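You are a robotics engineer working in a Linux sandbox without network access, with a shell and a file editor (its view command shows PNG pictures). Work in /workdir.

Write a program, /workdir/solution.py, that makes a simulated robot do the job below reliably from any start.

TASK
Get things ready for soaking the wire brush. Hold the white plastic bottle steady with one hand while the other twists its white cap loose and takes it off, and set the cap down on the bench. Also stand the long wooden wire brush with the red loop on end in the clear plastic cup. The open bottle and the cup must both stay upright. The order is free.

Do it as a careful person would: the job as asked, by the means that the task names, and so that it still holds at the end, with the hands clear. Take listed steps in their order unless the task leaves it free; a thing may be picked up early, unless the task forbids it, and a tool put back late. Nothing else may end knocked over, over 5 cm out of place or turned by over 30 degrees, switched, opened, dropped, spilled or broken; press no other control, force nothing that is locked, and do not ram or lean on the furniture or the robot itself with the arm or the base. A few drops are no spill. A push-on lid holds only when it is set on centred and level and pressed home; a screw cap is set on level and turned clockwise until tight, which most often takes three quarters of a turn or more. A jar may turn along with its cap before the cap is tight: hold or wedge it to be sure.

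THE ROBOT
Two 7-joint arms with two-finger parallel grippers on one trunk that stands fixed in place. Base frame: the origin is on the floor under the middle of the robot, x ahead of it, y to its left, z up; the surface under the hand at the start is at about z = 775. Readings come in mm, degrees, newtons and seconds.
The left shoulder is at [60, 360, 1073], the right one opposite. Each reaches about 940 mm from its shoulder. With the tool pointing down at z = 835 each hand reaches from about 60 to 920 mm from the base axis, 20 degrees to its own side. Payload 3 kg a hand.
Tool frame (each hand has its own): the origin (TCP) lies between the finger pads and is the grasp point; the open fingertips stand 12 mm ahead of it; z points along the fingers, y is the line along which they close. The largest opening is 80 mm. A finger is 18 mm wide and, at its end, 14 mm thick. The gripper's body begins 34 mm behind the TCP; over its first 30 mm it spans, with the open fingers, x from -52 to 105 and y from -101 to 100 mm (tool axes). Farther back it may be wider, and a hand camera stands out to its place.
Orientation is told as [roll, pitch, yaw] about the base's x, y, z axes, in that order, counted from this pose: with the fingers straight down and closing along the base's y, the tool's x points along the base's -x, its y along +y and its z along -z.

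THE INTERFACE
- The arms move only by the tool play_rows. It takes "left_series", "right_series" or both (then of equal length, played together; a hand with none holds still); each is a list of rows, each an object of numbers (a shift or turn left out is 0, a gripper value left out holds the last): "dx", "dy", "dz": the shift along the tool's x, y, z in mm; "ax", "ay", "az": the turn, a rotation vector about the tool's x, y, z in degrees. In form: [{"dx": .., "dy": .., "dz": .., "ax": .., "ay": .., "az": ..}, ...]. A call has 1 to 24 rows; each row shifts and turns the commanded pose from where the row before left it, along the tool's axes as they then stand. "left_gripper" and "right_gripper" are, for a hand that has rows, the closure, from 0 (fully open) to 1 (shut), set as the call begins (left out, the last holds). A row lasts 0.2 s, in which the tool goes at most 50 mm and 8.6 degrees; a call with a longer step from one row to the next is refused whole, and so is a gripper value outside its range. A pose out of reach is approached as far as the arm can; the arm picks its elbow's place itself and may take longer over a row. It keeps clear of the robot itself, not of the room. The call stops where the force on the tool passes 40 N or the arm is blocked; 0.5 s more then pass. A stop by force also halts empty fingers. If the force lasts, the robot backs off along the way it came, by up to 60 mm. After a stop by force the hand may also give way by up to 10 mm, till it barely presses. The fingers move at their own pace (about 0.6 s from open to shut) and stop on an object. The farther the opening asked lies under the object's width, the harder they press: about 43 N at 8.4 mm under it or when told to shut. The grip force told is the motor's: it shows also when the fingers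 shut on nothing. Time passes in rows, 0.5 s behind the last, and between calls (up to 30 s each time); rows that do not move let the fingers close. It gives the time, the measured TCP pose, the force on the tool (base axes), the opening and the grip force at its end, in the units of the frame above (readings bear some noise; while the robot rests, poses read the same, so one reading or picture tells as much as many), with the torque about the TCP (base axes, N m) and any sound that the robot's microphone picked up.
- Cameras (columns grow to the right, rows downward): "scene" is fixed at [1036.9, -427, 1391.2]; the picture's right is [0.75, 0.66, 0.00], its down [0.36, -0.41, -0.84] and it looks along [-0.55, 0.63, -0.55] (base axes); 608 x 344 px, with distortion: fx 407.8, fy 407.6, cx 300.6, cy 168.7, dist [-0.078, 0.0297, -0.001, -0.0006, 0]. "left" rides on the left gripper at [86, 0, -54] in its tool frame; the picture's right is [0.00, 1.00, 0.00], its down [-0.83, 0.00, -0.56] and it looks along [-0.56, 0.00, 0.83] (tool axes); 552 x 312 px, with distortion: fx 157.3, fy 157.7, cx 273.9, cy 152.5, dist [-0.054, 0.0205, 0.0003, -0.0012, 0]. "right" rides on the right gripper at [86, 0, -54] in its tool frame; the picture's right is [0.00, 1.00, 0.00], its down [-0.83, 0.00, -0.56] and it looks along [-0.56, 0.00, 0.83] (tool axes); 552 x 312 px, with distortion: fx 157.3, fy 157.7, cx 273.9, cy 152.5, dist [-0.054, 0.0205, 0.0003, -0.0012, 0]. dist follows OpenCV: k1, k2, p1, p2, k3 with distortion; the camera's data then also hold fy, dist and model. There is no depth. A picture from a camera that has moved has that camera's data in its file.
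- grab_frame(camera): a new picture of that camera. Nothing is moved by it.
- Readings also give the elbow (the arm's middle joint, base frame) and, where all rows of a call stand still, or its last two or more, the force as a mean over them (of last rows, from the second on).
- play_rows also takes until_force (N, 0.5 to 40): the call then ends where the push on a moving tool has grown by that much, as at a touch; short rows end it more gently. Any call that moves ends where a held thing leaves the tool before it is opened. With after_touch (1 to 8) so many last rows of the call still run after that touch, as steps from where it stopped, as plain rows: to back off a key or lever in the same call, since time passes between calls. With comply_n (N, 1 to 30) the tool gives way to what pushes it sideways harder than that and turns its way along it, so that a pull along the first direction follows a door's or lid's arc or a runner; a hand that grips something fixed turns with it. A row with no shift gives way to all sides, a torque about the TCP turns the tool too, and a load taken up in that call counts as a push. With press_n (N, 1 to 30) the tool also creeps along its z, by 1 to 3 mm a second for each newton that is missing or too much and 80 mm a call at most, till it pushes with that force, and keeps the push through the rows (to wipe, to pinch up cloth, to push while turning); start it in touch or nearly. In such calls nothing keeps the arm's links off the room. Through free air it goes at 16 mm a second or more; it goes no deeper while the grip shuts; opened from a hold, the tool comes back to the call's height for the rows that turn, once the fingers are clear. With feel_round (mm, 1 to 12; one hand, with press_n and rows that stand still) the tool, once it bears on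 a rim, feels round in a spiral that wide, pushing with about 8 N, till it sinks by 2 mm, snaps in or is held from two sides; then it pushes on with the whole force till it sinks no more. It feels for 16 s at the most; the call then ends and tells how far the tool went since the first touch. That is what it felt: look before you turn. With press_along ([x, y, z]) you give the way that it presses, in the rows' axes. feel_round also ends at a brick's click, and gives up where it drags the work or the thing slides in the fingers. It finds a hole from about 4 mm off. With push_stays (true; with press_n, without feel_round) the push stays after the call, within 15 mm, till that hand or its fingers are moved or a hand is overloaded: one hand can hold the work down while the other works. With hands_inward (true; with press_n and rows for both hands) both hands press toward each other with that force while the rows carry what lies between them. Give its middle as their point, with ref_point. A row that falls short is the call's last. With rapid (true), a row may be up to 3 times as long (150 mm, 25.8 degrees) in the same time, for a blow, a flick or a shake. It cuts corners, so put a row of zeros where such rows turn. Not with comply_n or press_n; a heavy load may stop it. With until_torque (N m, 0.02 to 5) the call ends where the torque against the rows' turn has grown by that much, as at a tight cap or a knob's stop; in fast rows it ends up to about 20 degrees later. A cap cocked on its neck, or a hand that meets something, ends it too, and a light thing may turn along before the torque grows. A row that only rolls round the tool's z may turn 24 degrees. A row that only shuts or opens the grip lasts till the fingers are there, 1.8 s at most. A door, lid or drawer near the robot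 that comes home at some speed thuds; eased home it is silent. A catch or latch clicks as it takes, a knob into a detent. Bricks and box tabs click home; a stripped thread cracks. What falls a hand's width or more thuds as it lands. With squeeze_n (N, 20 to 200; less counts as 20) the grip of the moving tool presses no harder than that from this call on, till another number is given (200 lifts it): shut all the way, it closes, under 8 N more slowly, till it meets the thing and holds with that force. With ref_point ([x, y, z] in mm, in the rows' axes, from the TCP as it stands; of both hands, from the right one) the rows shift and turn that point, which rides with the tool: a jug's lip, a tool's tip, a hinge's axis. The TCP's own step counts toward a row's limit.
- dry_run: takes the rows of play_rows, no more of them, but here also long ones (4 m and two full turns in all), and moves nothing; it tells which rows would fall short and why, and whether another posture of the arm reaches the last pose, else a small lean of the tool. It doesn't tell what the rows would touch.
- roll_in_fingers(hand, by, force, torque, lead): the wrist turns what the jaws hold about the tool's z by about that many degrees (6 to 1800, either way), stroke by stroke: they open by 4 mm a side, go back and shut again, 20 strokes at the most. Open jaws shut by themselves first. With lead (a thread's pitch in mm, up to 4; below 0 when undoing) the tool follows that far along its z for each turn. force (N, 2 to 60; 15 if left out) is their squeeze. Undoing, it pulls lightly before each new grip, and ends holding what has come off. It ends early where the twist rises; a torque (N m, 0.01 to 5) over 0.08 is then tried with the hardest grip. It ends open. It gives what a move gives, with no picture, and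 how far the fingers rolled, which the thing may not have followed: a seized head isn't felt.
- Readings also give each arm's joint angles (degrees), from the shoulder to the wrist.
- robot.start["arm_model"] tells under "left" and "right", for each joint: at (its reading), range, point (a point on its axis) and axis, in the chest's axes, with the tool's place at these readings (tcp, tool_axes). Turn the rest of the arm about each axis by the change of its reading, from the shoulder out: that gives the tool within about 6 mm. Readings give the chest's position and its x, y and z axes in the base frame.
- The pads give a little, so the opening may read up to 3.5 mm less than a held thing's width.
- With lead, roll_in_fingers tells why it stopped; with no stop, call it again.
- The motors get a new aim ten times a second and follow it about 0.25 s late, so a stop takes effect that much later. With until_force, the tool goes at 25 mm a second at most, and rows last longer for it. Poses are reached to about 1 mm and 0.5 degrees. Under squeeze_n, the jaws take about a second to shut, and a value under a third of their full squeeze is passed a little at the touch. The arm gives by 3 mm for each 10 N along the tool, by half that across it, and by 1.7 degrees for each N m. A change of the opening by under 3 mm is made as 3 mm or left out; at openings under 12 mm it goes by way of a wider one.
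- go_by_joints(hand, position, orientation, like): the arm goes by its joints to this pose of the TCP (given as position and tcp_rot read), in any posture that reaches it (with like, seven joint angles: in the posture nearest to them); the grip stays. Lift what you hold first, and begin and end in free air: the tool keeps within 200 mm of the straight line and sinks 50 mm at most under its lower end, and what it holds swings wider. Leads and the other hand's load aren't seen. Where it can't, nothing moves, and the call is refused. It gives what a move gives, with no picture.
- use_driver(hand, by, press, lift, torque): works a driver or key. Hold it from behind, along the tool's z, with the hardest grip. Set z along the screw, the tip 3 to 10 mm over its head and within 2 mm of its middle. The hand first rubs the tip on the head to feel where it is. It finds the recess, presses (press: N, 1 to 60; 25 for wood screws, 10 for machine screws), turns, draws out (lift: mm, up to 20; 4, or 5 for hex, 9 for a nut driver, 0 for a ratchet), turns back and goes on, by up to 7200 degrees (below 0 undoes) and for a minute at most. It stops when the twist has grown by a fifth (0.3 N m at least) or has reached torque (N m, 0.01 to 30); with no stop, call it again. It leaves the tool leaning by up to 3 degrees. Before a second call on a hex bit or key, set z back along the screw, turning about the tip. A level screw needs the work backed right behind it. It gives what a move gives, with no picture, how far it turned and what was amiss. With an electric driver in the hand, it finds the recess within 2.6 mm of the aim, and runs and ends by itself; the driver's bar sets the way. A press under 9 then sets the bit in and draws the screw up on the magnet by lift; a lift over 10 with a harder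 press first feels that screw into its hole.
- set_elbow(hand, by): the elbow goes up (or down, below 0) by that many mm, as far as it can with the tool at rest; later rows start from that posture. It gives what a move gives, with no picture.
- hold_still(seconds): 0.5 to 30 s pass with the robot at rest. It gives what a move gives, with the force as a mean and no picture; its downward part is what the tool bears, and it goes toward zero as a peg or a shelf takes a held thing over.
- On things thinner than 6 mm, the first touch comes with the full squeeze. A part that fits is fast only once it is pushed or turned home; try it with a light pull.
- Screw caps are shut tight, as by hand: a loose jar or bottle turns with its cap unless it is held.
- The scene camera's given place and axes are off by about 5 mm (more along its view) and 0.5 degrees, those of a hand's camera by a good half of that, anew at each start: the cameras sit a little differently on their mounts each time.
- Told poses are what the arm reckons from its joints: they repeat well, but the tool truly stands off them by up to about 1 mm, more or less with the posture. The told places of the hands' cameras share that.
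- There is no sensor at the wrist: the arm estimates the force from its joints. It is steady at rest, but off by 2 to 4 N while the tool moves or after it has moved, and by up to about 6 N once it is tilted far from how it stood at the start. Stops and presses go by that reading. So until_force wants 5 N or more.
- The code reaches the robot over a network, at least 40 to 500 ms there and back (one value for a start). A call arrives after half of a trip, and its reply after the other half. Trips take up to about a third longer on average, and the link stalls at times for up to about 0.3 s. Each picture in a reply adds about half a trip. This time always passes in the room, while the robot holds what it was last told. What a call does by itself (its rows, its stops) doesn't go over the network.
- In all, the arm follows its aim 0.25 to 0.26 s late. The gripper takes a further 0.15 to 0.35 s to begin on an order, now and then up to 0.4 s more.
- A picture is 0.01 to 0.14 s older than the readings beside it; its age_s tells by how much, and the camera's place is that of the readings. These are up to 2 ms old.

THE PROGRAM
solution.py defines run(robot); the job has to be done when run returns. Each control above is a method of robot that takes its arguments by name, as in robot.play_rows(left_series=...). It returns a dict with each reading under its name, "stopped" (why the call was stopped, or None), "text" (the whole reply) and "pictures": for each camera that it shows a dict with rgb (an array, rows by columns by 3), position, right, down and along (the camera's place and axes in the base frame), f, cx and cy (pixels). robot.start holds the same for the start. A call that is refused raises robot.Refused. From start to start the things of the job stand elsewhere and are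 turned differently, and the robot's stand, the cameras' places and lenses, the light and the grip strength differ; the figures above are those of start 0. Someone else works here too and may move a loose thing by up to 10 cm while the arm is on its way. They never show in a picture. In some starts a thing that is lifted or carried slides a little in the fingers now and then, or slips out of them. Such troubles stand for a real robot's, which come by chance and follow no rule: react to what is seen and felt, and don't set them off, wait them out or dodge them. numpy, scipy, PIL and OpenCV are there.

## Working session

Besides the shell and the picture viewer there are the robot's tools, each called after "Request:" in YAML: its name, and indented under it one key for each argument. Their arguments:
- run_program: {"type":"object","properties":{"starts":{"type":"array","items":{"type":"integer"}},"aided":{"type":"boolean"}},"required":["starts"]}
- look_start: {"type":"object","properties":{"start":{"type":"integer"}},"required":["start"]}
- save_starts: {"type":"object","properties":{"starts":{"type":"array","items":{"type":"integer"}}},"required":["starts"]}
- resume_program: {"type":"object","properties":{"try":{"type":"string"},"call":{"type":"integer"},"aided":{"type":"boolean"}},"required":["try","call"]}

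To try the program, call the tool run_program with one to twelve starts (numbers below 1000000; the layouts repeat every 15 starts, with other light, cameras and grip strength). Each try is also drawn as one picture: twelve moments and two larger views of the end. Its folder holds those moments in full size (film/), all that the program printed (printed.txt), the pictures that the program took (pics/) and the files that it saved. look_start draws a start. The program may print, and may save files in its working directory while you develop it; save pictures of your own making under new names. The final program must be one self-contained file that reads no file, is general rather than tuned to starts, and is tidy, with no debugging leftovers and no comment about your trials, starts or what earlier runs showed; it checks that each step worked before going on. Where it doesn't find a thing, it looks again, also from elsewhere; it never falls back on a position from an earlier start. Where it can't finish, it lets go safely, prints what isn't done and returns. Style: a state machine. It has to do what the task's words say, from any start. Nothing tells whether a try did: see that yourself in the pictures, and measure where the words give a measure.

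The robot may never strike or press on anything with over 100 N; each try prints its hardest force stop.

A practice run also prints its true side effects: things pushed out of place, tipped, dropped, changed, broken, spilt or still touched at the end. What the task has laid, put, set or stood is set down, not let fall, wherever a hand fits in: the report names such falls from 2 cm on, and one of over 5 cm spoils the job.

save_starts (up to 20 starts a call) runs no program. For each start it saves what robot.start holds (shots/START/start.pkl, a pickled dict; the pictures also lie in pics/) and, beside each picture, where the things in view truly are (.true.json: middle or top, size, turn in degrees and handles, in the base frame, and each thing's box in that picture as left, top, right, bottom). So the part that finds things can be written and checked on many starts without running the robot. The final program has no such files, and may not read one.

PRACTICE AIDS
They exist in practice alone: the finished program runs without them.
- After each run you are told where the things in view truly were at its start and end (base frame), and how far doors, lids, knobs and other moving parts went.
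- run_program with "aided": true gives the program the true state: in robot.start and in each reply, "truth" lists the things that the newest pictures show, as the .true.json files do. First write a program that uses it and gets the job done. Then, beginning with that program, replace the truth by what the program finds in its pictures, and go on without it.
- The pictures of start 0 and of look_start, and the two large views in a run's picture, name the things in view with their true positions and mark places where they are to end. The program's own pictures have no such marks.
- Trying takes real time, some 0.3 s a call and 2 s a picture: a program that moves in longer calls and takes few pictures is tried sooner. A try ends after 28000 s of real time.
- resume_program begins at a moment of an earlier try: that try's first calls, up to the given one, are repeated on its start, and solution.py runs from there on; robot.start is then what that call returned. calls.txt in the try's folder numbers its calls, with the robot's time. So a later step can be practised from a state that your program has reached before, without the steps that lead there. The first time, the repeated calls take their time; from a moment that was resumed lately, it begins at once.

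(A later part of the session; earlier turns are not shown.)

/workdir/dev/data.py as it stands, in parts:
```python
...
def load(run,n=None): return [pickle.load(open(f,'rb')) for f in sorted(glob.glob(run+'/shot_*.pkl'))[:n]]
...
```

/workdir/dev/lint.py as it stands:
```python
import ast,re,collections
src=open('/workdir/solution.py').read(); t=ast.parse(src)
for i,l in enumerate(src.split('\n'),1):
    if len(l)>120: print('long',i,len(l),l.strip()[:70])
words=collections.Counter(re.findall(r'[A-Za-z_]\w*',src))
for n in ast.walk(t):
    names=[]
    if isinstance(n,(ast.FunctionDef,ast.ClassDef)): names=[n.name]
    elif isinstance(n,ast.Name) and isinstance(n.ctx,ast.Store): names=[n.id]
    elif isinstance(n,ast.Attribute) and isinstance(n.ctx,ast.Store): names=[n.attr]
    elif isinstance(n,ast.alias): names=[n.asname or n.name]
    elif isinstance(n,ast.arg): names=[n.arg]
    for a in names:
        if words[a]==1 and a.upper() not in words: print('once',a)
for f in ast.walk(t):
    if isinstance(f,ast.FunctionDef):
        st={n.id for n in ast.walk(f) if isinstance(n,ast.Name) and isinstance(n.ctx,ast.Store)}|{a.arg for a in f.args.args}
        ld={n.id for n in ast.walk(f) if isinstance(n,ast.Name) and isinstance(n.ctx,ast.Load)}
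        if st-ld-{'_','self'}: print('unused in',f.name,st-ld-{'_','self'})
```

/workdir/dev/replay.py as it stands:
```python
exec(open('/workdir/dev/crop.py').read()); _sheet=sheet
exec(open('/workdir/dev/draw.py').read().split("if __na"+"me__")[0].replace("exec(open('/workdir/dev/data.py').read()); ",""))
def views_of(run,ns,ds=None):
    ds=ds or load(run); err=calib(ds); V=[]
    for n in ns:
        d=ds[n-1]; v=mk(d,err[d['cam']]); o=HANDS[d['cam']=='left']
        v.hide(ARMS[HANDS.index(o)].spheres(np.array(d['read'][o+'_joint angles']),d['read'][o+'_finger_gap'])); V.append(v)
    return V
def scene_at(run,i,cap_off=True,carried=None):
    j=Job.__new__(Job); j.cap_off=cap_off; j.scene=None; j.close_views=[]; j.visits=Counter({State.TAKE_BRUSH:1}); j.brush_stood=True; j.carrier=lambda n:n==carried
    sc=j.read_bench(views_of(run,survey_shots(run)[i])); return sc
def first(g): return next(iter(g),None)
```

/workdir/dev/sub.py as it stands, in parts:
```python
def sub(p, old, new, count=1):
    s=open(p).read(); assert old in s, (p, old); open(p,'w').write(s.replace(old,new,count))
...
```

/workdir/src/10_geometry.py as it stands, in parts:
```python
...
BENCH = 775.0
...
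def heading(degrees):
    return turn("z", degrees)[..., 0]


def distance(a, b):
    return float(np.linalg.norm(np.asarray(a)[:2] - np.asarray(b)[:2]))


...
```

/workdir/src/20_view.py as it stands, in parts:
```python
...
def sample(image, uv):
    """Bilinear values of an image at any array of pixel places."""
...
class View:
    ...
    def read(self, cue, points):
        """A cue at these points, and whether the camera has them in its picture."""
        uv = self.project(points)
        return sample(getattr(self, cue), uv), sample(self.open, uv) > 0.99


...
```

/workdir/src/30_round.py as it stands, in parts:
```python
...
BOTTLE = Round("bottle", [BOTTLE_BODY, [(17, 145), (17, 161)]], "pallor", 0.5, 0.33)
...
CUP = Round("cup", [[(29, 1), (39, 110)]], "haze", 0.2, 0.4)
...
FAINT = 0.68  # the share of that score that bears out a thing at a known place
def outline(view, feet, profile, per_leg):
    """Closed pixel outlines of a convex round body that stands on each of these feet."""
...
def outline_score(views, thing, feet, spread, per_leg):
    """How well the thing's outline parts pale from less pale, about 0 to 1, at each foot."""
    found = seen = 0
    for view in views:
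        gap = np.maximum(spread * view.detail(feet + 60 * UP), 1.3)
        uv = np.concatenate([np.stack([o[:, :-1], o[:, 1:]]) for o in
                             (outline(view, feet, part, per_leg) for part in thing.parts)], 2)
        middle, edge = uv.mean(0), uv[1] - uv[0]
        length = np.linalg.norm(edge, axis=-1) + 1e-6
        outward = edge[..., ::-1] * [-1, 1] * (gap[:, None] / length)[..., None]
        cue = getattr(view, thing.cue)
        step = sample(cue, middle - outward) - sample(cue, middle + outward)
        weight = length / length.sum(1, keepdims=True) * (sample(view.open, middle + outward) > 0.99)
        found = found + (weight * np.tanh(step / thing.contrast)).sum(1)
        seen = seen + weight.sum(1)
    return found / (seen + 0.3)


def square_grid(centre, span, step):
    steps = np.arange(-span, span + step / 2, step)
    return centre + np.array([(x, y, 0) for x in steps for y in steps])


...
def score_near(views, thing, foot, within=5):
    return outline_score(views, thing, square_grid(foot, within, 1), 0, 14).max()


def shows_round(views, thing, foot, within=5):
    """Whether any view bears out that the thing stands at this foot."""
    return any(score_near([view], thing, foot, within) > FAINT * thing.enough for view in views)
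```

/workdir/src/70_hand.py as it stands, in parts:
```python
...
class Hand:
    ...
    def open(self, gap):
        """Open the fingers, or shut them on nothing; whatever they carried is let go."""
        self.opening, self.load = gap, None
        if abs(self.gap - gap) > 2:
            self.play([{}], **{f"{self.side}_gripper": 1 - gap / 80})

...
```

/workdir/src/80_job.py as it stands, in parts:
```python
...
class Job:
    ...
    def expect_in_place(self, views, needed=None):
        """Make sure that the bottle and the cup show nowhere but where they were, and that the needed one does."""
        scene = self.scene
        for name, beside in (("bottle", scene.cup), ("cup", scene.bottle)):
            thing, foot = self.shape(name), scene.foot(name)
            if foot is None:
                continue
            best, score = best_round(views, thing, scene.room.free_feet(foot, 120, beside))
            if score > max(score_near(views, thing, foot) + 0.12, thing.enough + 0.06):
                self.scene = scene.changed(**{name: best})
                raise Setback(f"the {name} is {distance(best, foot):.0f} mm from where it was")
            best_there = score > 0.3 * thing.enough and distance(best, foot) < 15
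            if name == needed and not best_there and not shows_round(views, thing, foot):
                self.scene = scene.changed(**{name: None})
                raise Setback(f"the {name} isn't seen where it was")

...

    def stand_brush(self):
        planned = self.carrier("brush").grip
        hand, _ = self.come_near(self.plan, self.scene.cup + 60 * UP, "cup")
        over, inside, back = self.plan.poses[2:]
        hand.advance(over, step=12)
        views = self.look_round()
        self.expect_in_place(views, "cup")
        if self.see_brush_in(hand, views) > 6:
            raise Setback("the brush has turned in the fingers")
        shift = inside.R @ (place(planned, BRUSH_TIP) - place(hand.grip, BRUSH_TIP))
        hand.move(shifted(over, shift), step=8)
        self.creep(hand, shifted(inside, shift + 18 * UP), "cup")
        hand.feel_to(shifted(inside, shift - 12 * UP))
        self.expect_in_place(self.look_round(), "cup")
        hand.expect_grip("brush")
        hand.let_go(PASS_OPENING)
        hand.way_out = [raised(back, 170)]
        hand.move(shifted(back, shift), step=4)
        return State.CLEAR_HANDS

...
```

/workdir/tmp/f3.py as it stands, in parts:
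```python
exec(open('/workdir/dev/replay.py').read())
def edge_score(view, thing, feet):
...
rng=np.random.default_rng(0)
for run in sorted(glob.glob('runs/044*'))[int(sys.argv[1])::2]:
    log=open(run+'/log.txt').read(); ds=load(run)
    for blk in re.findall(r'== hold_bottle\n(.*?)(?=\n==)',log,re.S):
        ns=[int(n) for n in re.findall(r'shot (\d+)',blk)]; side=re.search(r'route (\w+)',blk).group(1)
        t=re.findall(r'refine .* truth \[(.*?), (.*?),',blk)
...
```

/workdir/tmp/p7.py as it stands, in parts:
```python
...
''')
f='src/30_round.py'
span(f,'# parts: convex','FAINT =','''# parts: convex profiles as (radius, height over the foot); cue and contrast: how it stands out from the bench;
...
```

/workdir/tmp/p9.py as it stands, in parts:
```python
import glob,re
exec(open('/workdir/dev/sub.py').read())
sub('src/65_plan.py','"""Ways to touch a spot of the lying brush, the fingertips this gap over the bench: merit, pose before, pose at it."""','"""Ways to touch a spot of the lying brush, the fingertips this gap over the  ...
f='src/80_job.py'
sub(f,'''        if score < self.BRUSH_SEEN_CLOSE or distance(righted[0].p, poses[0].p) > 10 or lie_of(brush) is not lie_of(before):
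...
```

```bash
cd /workdir; cp -r src tmp/src_v6; python - <<'E'
exec(open('dev/sub.py').read())
sub('src/30_round.py','''    """How well the thing's outline parts pale from less pale, about 0 to 1, at each foot."""''','''    """How well the thing's outline parts pale from less pale, or one colour from another, about 0 to 1, by foot."""''')
sub('src/30_round.py','''        step = sample(cue, middle - outward) - sample(cue, middle + outward)
''','''        step = sample(cue, middle - outward) - sample(cue, middle + outward)
        step = np.linalg.norm(step, axis=-1) if cue.ndim == 3 else step
''')
sub('src/30_round.py','''    return any(score_near([view], thing, foot, within) > FAINT * thing.enough for view in views)
''','''    return any(score_near([view], thing, foot, within) > FAINT * thing.enough for view in views)


def shows_edges(views, thing, foot):
    """Whether a camera close beside the thing, to which it may not look pale, finds edges all along its outline."""
    feet, edged = square_grid(foot, 5, 1), thing._replace(cue="log_rgb", contrast=0.5)
    beside = (view for view in views if view.origin[2] < BENCH + 140 and distance(view.origin, foot) < 200)
    return any(outline_score([view], edged, feet, 1.5, 14).max() > 0.43 for view in beside)
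''')
sub('src/80_job.py','''            if name == needed and not best_there and not shows_round(views, thing, foot):
''','''            if name == needed and not (best_there or shows_round(views, thing, foot) or shows_edges(views, thing, foot)):
''')
E
grep -n "def distance" -A3 src/10_geometry.py; dev/build.sh; python dev/lint.py
cat > tmp/f4.py <<'E'
exec(open('/workdir/dev/replay.py').read())
rng=np.random.default_rng(0)
for run in sorted(glob.glob('runs/044*'))[int(sys.argv[1])::2]:
    log=open(run+'/log.txt').read(); ds=load(run)
    for name,blk in re.findall(r'== (hold_bottle|stand_brush|move_bottle)\n(.*?)(?=\n==)',log,re.S):
        ns=[int(n) for n in re.findall(r'shot (\d+)',blk)]
        if not ns: continue
        t=re.findall(r'truth \[(.*?), (.*?), .*?\] \[(.*?), (.*?),',log[:log.index(blk)])[-1]
        th=CUP if name=='stand_brush' else BOTTLE
        foot=np.array([float(t[2*(th is CUP)]),float(t[1+2*(th is CUP)]),775.])
        ns=ns[-8:]; V=views_of(run,ns,ds); out=[]
        for v in V:
            if v.origin[2]<BENCH+140:
                fake=[foot+rng.uniform(40,100)*heading(rng.uniform(0,360)) for _ in range(20)]
                out.append('z%.0f d%.0f %d(%d)'%(v.origin[2],distance(v.origin,foot),shows_edges([v],th,foot),sum(shows_edges([v],th,f) for f in fake)))
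        print(run[-3:],name,*out,sep='  ',flush=True)
E
(OMP_NUM_THREADS=1 python tmp/f4.py 0 > tmp/f3a.txt 2>&1 & OMP_NUM_THREADS=1 python tmp/f4.py 1 > tmp/f3b.txt 2>&1; wait); cat tmp/f3a.txt tmp/f3b.txt
```

```text
70:def distance(a, b):
71-    return float(np.linalg.norm(np.asarray(a)[:2] - np.asarray(b)[:2]))
72-
73-
2078 solution.py
long 1606 121 if name == needed and not (best_there or shows_round(views, thing, foo
300  hold_bottle  z845 d149 1(0)  z826 d132 1(0)  z807 d114 1(0)  z808 d86 0(0)
300  stand_brush
303  hold_bottle  z825 d137 1(0)  z807 d121 1(0)  z807 d106 1(0)  z807 d91 1(0)
303  stand_brush  z898 d63 0(0)
305  move_bottle
305  hold_bottle  z861 d163 1(0)  z843 d149 1(0)  z824 d133 1(0)  z807 d118 1(0)
305  hold_bottle  z843 d147 1(0)  z825 d131 1(0)  z806 d114 1(0)  z806 d84 1(0)
305  hold_bottle  z842 d147 1(0)  z825 d130 1(0)  z805 d114 1(0)  z807 d84 1(0)
305  stand_brush  z899 d84 0(0)  z870 d82 0(0)  z854 d82 0(0)
309  hold_bottle  z843 d151 1(0)  z825 d135 1(0)  z807 d118 1(0)  z807 d88 0(1)
309  stand_brush  z891 d65 0(0)  z874 d65 0(0)
311  hold_bottle  z825 d132 1(0)  z805 d118 1(0)  z805 d102 1(0)  z807 d87 0(0)
311  stand_brush
313  hold_bottle  z845 d151 0(0)  z827 d136 1(0)  z809 d119 1(0)  z808 d89 0(0)
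313  stand_brush
301  hold_bottle  z842 d148 1(0)  z825 d131 1(0)  z807 d115 1(0)  z806 d86 1(0)
301  stand_brush
304  move_bottle
304  hold_bottle  z841 d152 1(0)  z822 d135 1(0)  z804 d119 1(0)  z805 d90 1(0)
304  stand_brush  z890 d98 0(0)  z873 d97 0(0)
306  hold_bottle  z845 d153 1(0)  z828 d137 1(0)  z809 d121 1(0)  z808 d91 1(0)
306  stand_brush
310  hold_bottle  z822 d140 1(0)  z803 d124 1(0)  z803 d109 1(0)  z804 d94 1(0)
312  hold_bottle  z824 d132 1(0)  z807 d116 1(0)  z806 d101 1(0)  z806 d86 0(0)
312  stand_brush
314  hold_bottle  z841 d156 1(0)  z822 d140 1(0)  z804 d123 1(0)  z805 d94 1(0)
314  stand_brush  z915 d70 0(0)
```

```bash
cd /workdir; python - <<'E'
exec(open('dev/sub.py').read())
sub('src/80_job.py','''            if name == needed and not (best_there or shows_round(views, thing, foot) or shows_edges(views, thing, foot)):
''','''            if name != needed or best_there:
                continue
            if not (shows_round(views, thing, foot) or shows_edges(views, thing, foot)):
''')
E
dev/build.sh; python dev/lint.py; cat src/10_geometry.py src/60_arm.py src/70_hand.py
```

```text
2080 solution.py
"""Open the white bottle with two hands and stand the wire brush in the clear cup.

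Units are mm, degrees and newtons; places are in the robot's base frame.
"""
import itertools
from collections import Counter, namedtuple
from contextlib import suppress
from enum import Enum, auto

import cv2
import numpy as np
from scipy import ndimage
from scipy.interpolate import CubicSpline
from scipy.spatial import cKDTree
from scipy.spatial.transform import Rotation

BENCH = 775.0
BENCH_MIDDLE, BENCH_SPAN = np.array([660.0, 0.0, BENCH]), 400  # the square that is searched
UP = np.array([0.0, 0.0, 1.0])
DOWN = np.diag([-1.0, 1.0, -1.0])  # tool axes with the fingers straight down
TRUNK_RADIUS = 40.0
SIDE = {"left": 1, "right": -1}


# ---------------------------------------------------------------- geometry

Pose = namedtuple("Pose", "p R")
IDENTITY = Pose(np.zeros(3), np.eye(3))


def turn(axis, degrees):
    """Rotation matrices about a unit vector, or about "x", "y" or "z"."""
    if isinstance(axis, str):
        axis = np.eye(3)["xyz".index(axis)]
    return Rotation.from_rotvec(np.radians(np.asarray(degrees, float))[..., None] * axis).as_matrix()


def angle_between(Ra, Rb):
    return np.degrees(Rotation.from_matrix(Ra.T @ Rb).magnitude())


def place(pose, points):
    return np.asarray(points, float) @ pose.R.T + pose.p


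def compose(a, b):
    return Pose(place(a, b.p), a.R @ b.R)


def inverse(pose):
    return Pose(-pose.R.T @ pose.p, pose.R.T)


def shifted(pose, by):
    return Pose(pose.p + by, pose.R)


def raised(pose, by):
    return shifted(pose, by * UP)


def at_height(xy, z):
    return np.array([xy[0], xy[1], z], float)


def heading(degrees):
    return turn("z", degrees)[..., 0]


def distance(a, b):
    return float(np.linalg.norm(np.asarray(a)[:2] - np.asarray(b)[:2]))


def ring(radius, z, count=48):
    return radius * heading(np.linspace(0, 360, count, endpoint=False)) + z * UP


def box_points(low, high, step):
    """Points on the faces of a box."""
    axes = [np.linspace(a, b, max(2, int(np.ceil((b - a) / step)) + 1)) for a, b in zip(low, high)]
    grid = np.stack(np.meshgrid(*axes, indexing="ij"), -1).reshape(-1, 3)
    return grid[(np.isclose(grid, low) | np.isclose(grid, high)).any(1)]


# ---------------------------------------------------------------- the arms' shape and reach

HAND_CAMERA = np.array([86.0, 0.0, -54.0])


def as_spheres(points):
    return np.c_[points, np.zeros(len(points))]


def hand_body():
    """Spheres (x, y, z, radius) that cover the hand without its fingers, in its tool frame."""
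    boxes = [((-21, -101, -40), (21, 101, -34)), ((-31, -101, -100), (31, 101, -55)),
             ((-52, -17, -80), (-31, 17, -42)), ((76, -13, -80), (106, 13, -48))]
    lumps = [(0, 0, -135, 50), (0, 0, -175, 48), (0, -66, -122, 33), (0, 66, -122, 33), (55, 0, -82, 12)]
    return np.vstack([as_spheres(box_points(low, high, 22)) for low, high in boxes] + [lumps])


HAND_BODY = hand_body()


def hand_fingers(gap):
    finger = np.vstack([box_points((-9, gap / 2, -6), (9, gap / 2 + 14, 12), 20),
                        box_points((-10, gap / 2 + 8, -34), (10, gap / 2 + 26, -15), 20)])
    return as_spheres(np.vstack([finger, finger * [1, -1, 1]]))


class Arm:
    """Kinematics of one arm, for many postures at once."""

    WRIST_BACK, WRIST_OFFSET, FULL_STRETCH = 207.0, 88.0, 712.0
    # distances from the wrist toward the elbow, and toward the side on which the forearm bulges
    FOREARM = ((340, 0), (270, 0), (205, 12), (140, 55), (70, 78), (0, 85), (0, 35), (0, -15))
    RADII = np.array([85, 70, 72, 66, 64, 50, 48, 53, 52, 54, 52, 52, 52])

    def __init__(self, start, side):
        model = start["arm_model"][side]
        chest = Pose(np.array(start["chest position"], float), np.array(start["chest axes"], float).T)
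        self.side = side
        self.zero = np.array(model["at"])
        self.low, self.high = np.array(model["range"]).T
        self.points = place(chest, model["point"])
        self.axes = np.array(model["axis"]) @ chest.R.T
        self.axes /= np.linalg.norm(self.axes, axis=1, keepdims=True)
        self.tool = compose(chest, Pose(model["tcp"], Rotation.from_matrix(model["tool_axes"]).as_matrix().T))
        self.seeds = np.array([(swing, 20, twist, 110, roll, 60, spin) for swing, twist in ((20, 0), (80, -50))
                               for roll in (-110, 0, 110) for spin in (-150, -45, 60)], float)

    def forward(self, q):
        """Tool poses, and a point on each joint's axis and that axis."""
        R, shift = np.tile(np.eye(3), (len(q), 1, 1)), np.zeros((len(q), 3))
        points, axes = np.empty((2, len(q), 7, 3))
        for j in range(7):
            points[:, j], axes[:, j] = R @ self.points[j] + shift, R @ self.axes[j]
            R = R @ turn(self.axes[j], q[:, j] - self.zero[j])
            shift = points[:, j] - R @ self.points[j]
        return Pose(R @ self.tool.p + shift, R @ self.tool.R), points, axes

    def solve(self, goal, q, steps):
        """Postures near q that reach the goals, kept off the joints' ends, and whether they do."""
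        for left in range(steps, -1, -1):
            tool, points, axes = self.forward(q)
            miss = np.hstack([(goal.p - tool.p) / 300,
                              Rotation.from_matrix(goal.R @ tool.R.transpose(0, 2, 1)).as_rotvec()])
            if left == 0:
                return q, np.linalg.norm(miss, axis=1) < 0.008
            Jt = np.concatenate([np.cross(axes, tool.p[:, None] - points) / 300, axes], 2)
            J = Jt.transpose(0, 2, 1)
            ease = (np.maximum(self.low + 35 - q, 0) - np.maximum(q - self.high + 35, 0)) * 0.005 * (left > 3)
            change = ease + (Jt @ np.linalg.solve(J @ Jt + 1e-3 * np.eye(6),
                                                  miss[..., None] - J @ ease[..., None]))[..., 0]
            change *= np.minimum(1, 0.35 / (np.abs(change).max(1, keepdims=True) + 1e-9))
            q = np.clip(q + np.degrees(change), self.low, self.high)

    def leeway(self, q):
        return np.minimum(q - self.low, self.high - q).min(-1)

    def links(self, q):
        """Middles of the spheres (RADII) that cover the arm from the elbow to the wrist."""
        tool, points, axes = self.forward(q)
        elbow, wrist = points[:, 3], points[:, 4]
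        inward, bulge = SIDE[self.side] * axes[:, 4], -SIDE[self.side] * axes[:, 5]
        fore = [wrist + back * inward + out * bulge for back, out in self.FOREARM]
        near, far = (tool.p - (self.WRIST_BACK + back) * tool.R[:, :, 2] for back in (0, 42))
        return np.stack([elbow, points[:, 2], *fore, (wrist + near) / 2 - 5 * bulge, near, far], 1)

    def spheres(self, q, gap):
        """Spheres (x, y, z, radius) that cover the arm and its hand in one posture."""
        q, shape = np.atleast_2d(q), np.vstack([HAND_BODY, hand_fingers(gap)])
        tool = self.forward(q)[0]
        hand = np.c_[shape[:, :3] @ tool.R[0].T + tool.p[0], shape[:, 3]]
        return np.vstack([np.c_[self.links(q)[0], self.RADII], hand])

    def slack(self, pose):
        """How much of the arm's length is to spare at a tool pose."""
        x, y, z = ((self.points[0] - pose.p) @ pose.R).T
        return self.FULL_STRETCH - np.hypot(np.hypot(x, y) - self.WRIST_OFFSET, z + self.WRIST_BACK)

    def gate(self, pose, height):
        """The pose at a height over this one, drawn in toward the robot until it is well in reach."""
        gate = Pose(at_height(pose.p, max(height, pose.p[2])), pose.R)
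        for _ in range(30):
            if self.slack(gate) > 45:
                break
            gate = shifted(gate, [-15, 0, 0])
        return gate


# ---------------------------------------------------------------- moving a hand

WIDTHS = {"bottle": (66, 78), "bottle's top": (22, 38), "cup's top": (-1, 7), "cap": (26, 38),
          "brush": (7, 36), "brush with its loop": (24.8, 30)}


class Setback(Exception):
    """A step did not come out as meant."""


class Link:
    """The robot's controls and its newest readings."""

    def __init__(self, robot):
        self.robot, self.reading = robot, robot.start

    def call(self, control, tries=1, **arguments):
        try:
            reply = getattr(self.robot, control)(**arguments)
        except self.robot.Refused as refusal:
            if tries > 1:
                return self.call(control, tries - 1, **arguments)
            raise Setback(f"{control} was refused: {refusal}") from None
        if "left_position" in reply:
            self.reading = reply
        return reply


def rows_between(start, goal, step, spin):
    """Equal rows from one tool pose to another, of at most step mm and spin degrees."""
    swing = Rotation.from_matrix(start.R.T @ goal.R).as_rotvec(degrees=True)
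    count = int(np.ceil(max(np.linalg.norm(goal.p - start.p) / step, np.linalg.norm(swing) / spin, 1)))
    shifts = [between(start, goal, i / count).R.T @ (goal.p - start.p) for i in range(count)]
    return [dict(zip(("dx", "dy", "dz", "ax", "ay", "az"), (np.r_[shift, swing] / count).tolist()))
            for shift in shifts]


def rows_along(poses, step, spin):
    return [row for start, goal in zip(poses, poses[1:]) for row in rows_between(start, goal, step, spin)]


class Hand:
    """One arm with its gripper and camera. It remembers the way by which it came in from above.

    load names the thing that it carries, and grip is the pose of a carried brush in the tool frame.
    """

    REST_POSTURE = (0, 0, 0, 125, 0, 60, 0)
    GUARD = 12.0

    def __init__(self, link, side):
        self.link, self.side = link, side
        self.arm = Arm(link.robot.start, side)
        self.rest = Pose(np.array([400.0, SIDE[side] * 480.0, HIGH_WITH_BRUSH]), DOWN)
        self.mount_error = np.zeros(3)
        self.opening = self.gap
        self.way_out = []
        self.load = self.grip = None

    def read(self, name):
        return np.array(self.link.reading[f"{self.side}_{name}"], float)

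    @property
    def pose(self):
        return Pose(self.read("position"), Rotation.from_euler("xyz", self.read("tcp_rot"), True).as_matrix() @ DOWN)

    @property
    def gap(self):
        return float(self.read("finger_gap"))

    @property
    def posture(self):
        return self.read("joint angles")

    @property
    def spheres(self):
        return self.arm.spheres(self.posture, self.gap)

    @property
    def parked(self):
        return self.is_at(self.rest, 8)

    def lowest_at(self, pose):
        """The height of the lowest point of the hand, or of a brush in it, at a pose."""
        points = [HAND_BODY[:, :3], hand_fingers(self.gap)[:, :3]]
        if self.load == "brush":
            points.append(place(self.grip, BRUSH_SHAPE))
        return place(pose, np.vstack(points))[:, 2].min()

    def look(self):
        picture = self.link.call("grab_frame", camera=self.side)["pictures"][self.side]
        return View(picture, self.pose, self.gap, self.mount_error)

    def play(self, rows, **options):
        """Play rows, and tell why they were stopped, if they were."""
        for first in range(0, len(rows), 24):
            series = {f"{self.side}_series": rows[first:first + 24]}
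            stopped = self.link.call("play_rows", **series, **options)["stopped"]
            if stopped:
                return stopped
        return None

    def is_at(self, goal, within=4.0):
        return np.linalg.norm(self.pose.p - goal.p) < within and angle_between(self.pose.R, goal.R) < within / 2

    def move(self, goal, step=25.0, gently=False, via=()):
        """Go straight to a pose, or by way of others; gently, the hand is slow and stops at a touch."""
        options = {"until_force": self.GUARD} if gently else {}
        for poses in ([*via, goal], [goal]):
            stopped = self.play(rows_along([self.pose, *poses], step, step / 3.5) + [{}], **options)
            if stopped:
                raise Setback(f"the {self.side} hand was {stopped}")
            if self.is_at(goal, 1.5):
                return
        if not self.is_at(goal):
            raise Setback(f"the {self.side} hand fell short")

    def advance(self, goal, **options):
        """Move on into the room, to come back the same way."""
        self.way_out.append(self.pose)
        self.move(goal, **options)

    def feel_to(self, goal, force=6.0):
        """Creep to a pose or to a touch before it, and tell by how much the hand stopped short."""
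        self.play(rows_between(self.pose, goal, 1.5, 2.0), until_force=force)
        return float(np.linalg.norm(self.pose.p - goal.p))

    def lower_to(self, goal):
        """Lower the hand until it bears on something, and take the push off again."""
        self.feel_to(goal)
        self.move(raised(self.pose, 0.8))

    def swing_to(self, goal, posture):
        """Go by the joints, from high enough up, to a pose and a posture."""
        height = HIGH_WITH_BRUSH if self.load == "brush" else HIGH
        if self.pose.p[2] < height - 20:
            self.move(self.arm.gate(self.pose, height))
        angles = Rotation.from_matrix(goal.R @ DOWN).as_euler("xyz", degrees=True)
        reply = self.link.call("go_by_joints", tries=3, hand=self.side, position=goal.p.tolist(),
                               orientation=angles.tolist(), like=np.array(posture, float).tolist())
        if reply["stopped"] or not self.is_at(goal, 8):
            raise Setback(f"the {self.side} hand did not come round ({reply['stopped']})")

    def enter(self, route):
        """Go to the gate of a route, by its lead or else by a swing, if it is all in reach."""
        if self.load is None:
            self.open(route.opening)
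        if not route.lead:
            try:
                self.swing_to(route.poses[0], route.postures[0])
            except Setback:
                self.park()
                self.swing_to(route.poses[0], route.postures[0])
        rows = rows_along([self.pose, *route.lead, *route.poses[1:]], 1000, 90)
        verdict = self.link.call("dry_run", **{f"{self.side}_series": rows})["text"]
        if "every row is in reach" not in verdict:
            raise Setback(f"the {self.side} hand would not reach: {verdict}")
        if route.lead:
            self.move(route.lead[-1], via=route.lead[:-1])

    def leave(self, keep=0):
        """Go back along the way in, until only so many of its poses are left."""
        while len(self.way_out) > keep:
            self.move(self.way_out.pop(), step=10.0 if self.pose.p[2] < 1000 else 25.0)

    def park(self):
        self.leave()
        if not self.parked:
            self.swing_to(self.rest, self.REST_POSTURE)

    def open(self, gap):
        """Open the fingers, or shut them on nothing; whatever they carried is let go."""
        self.opening, self.load = gap, None
        if abs(self.gap - gap) > 2:
            self.play([{}], **{f"{self.side}_gripper": 1 - gap / 80})

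    def let_go(self, gap):
        """Open in stages, so that a thing that was set down settles instead of following a finger."""
        for stage in (self.gap + 4, self.gap + 10, gap):
            self.open(stage)

    def shut_on(self, name):
        self.play([{}], squeeze_n=60, **{f"{self.side}_gripper": 1.0})
        self.play([{}])
        self.expect_grip(name)

    def grips(self, name):
        narrowest, widest = WIDTHS[name]
        return narrowest < self.gap < widest

    def expect_grip(self, name):
        if not self.grips(name):
            raise Setback(f"the {self.side} fingers are {self.gap:.0f} mm apart, so they don't hold the {name}")
```

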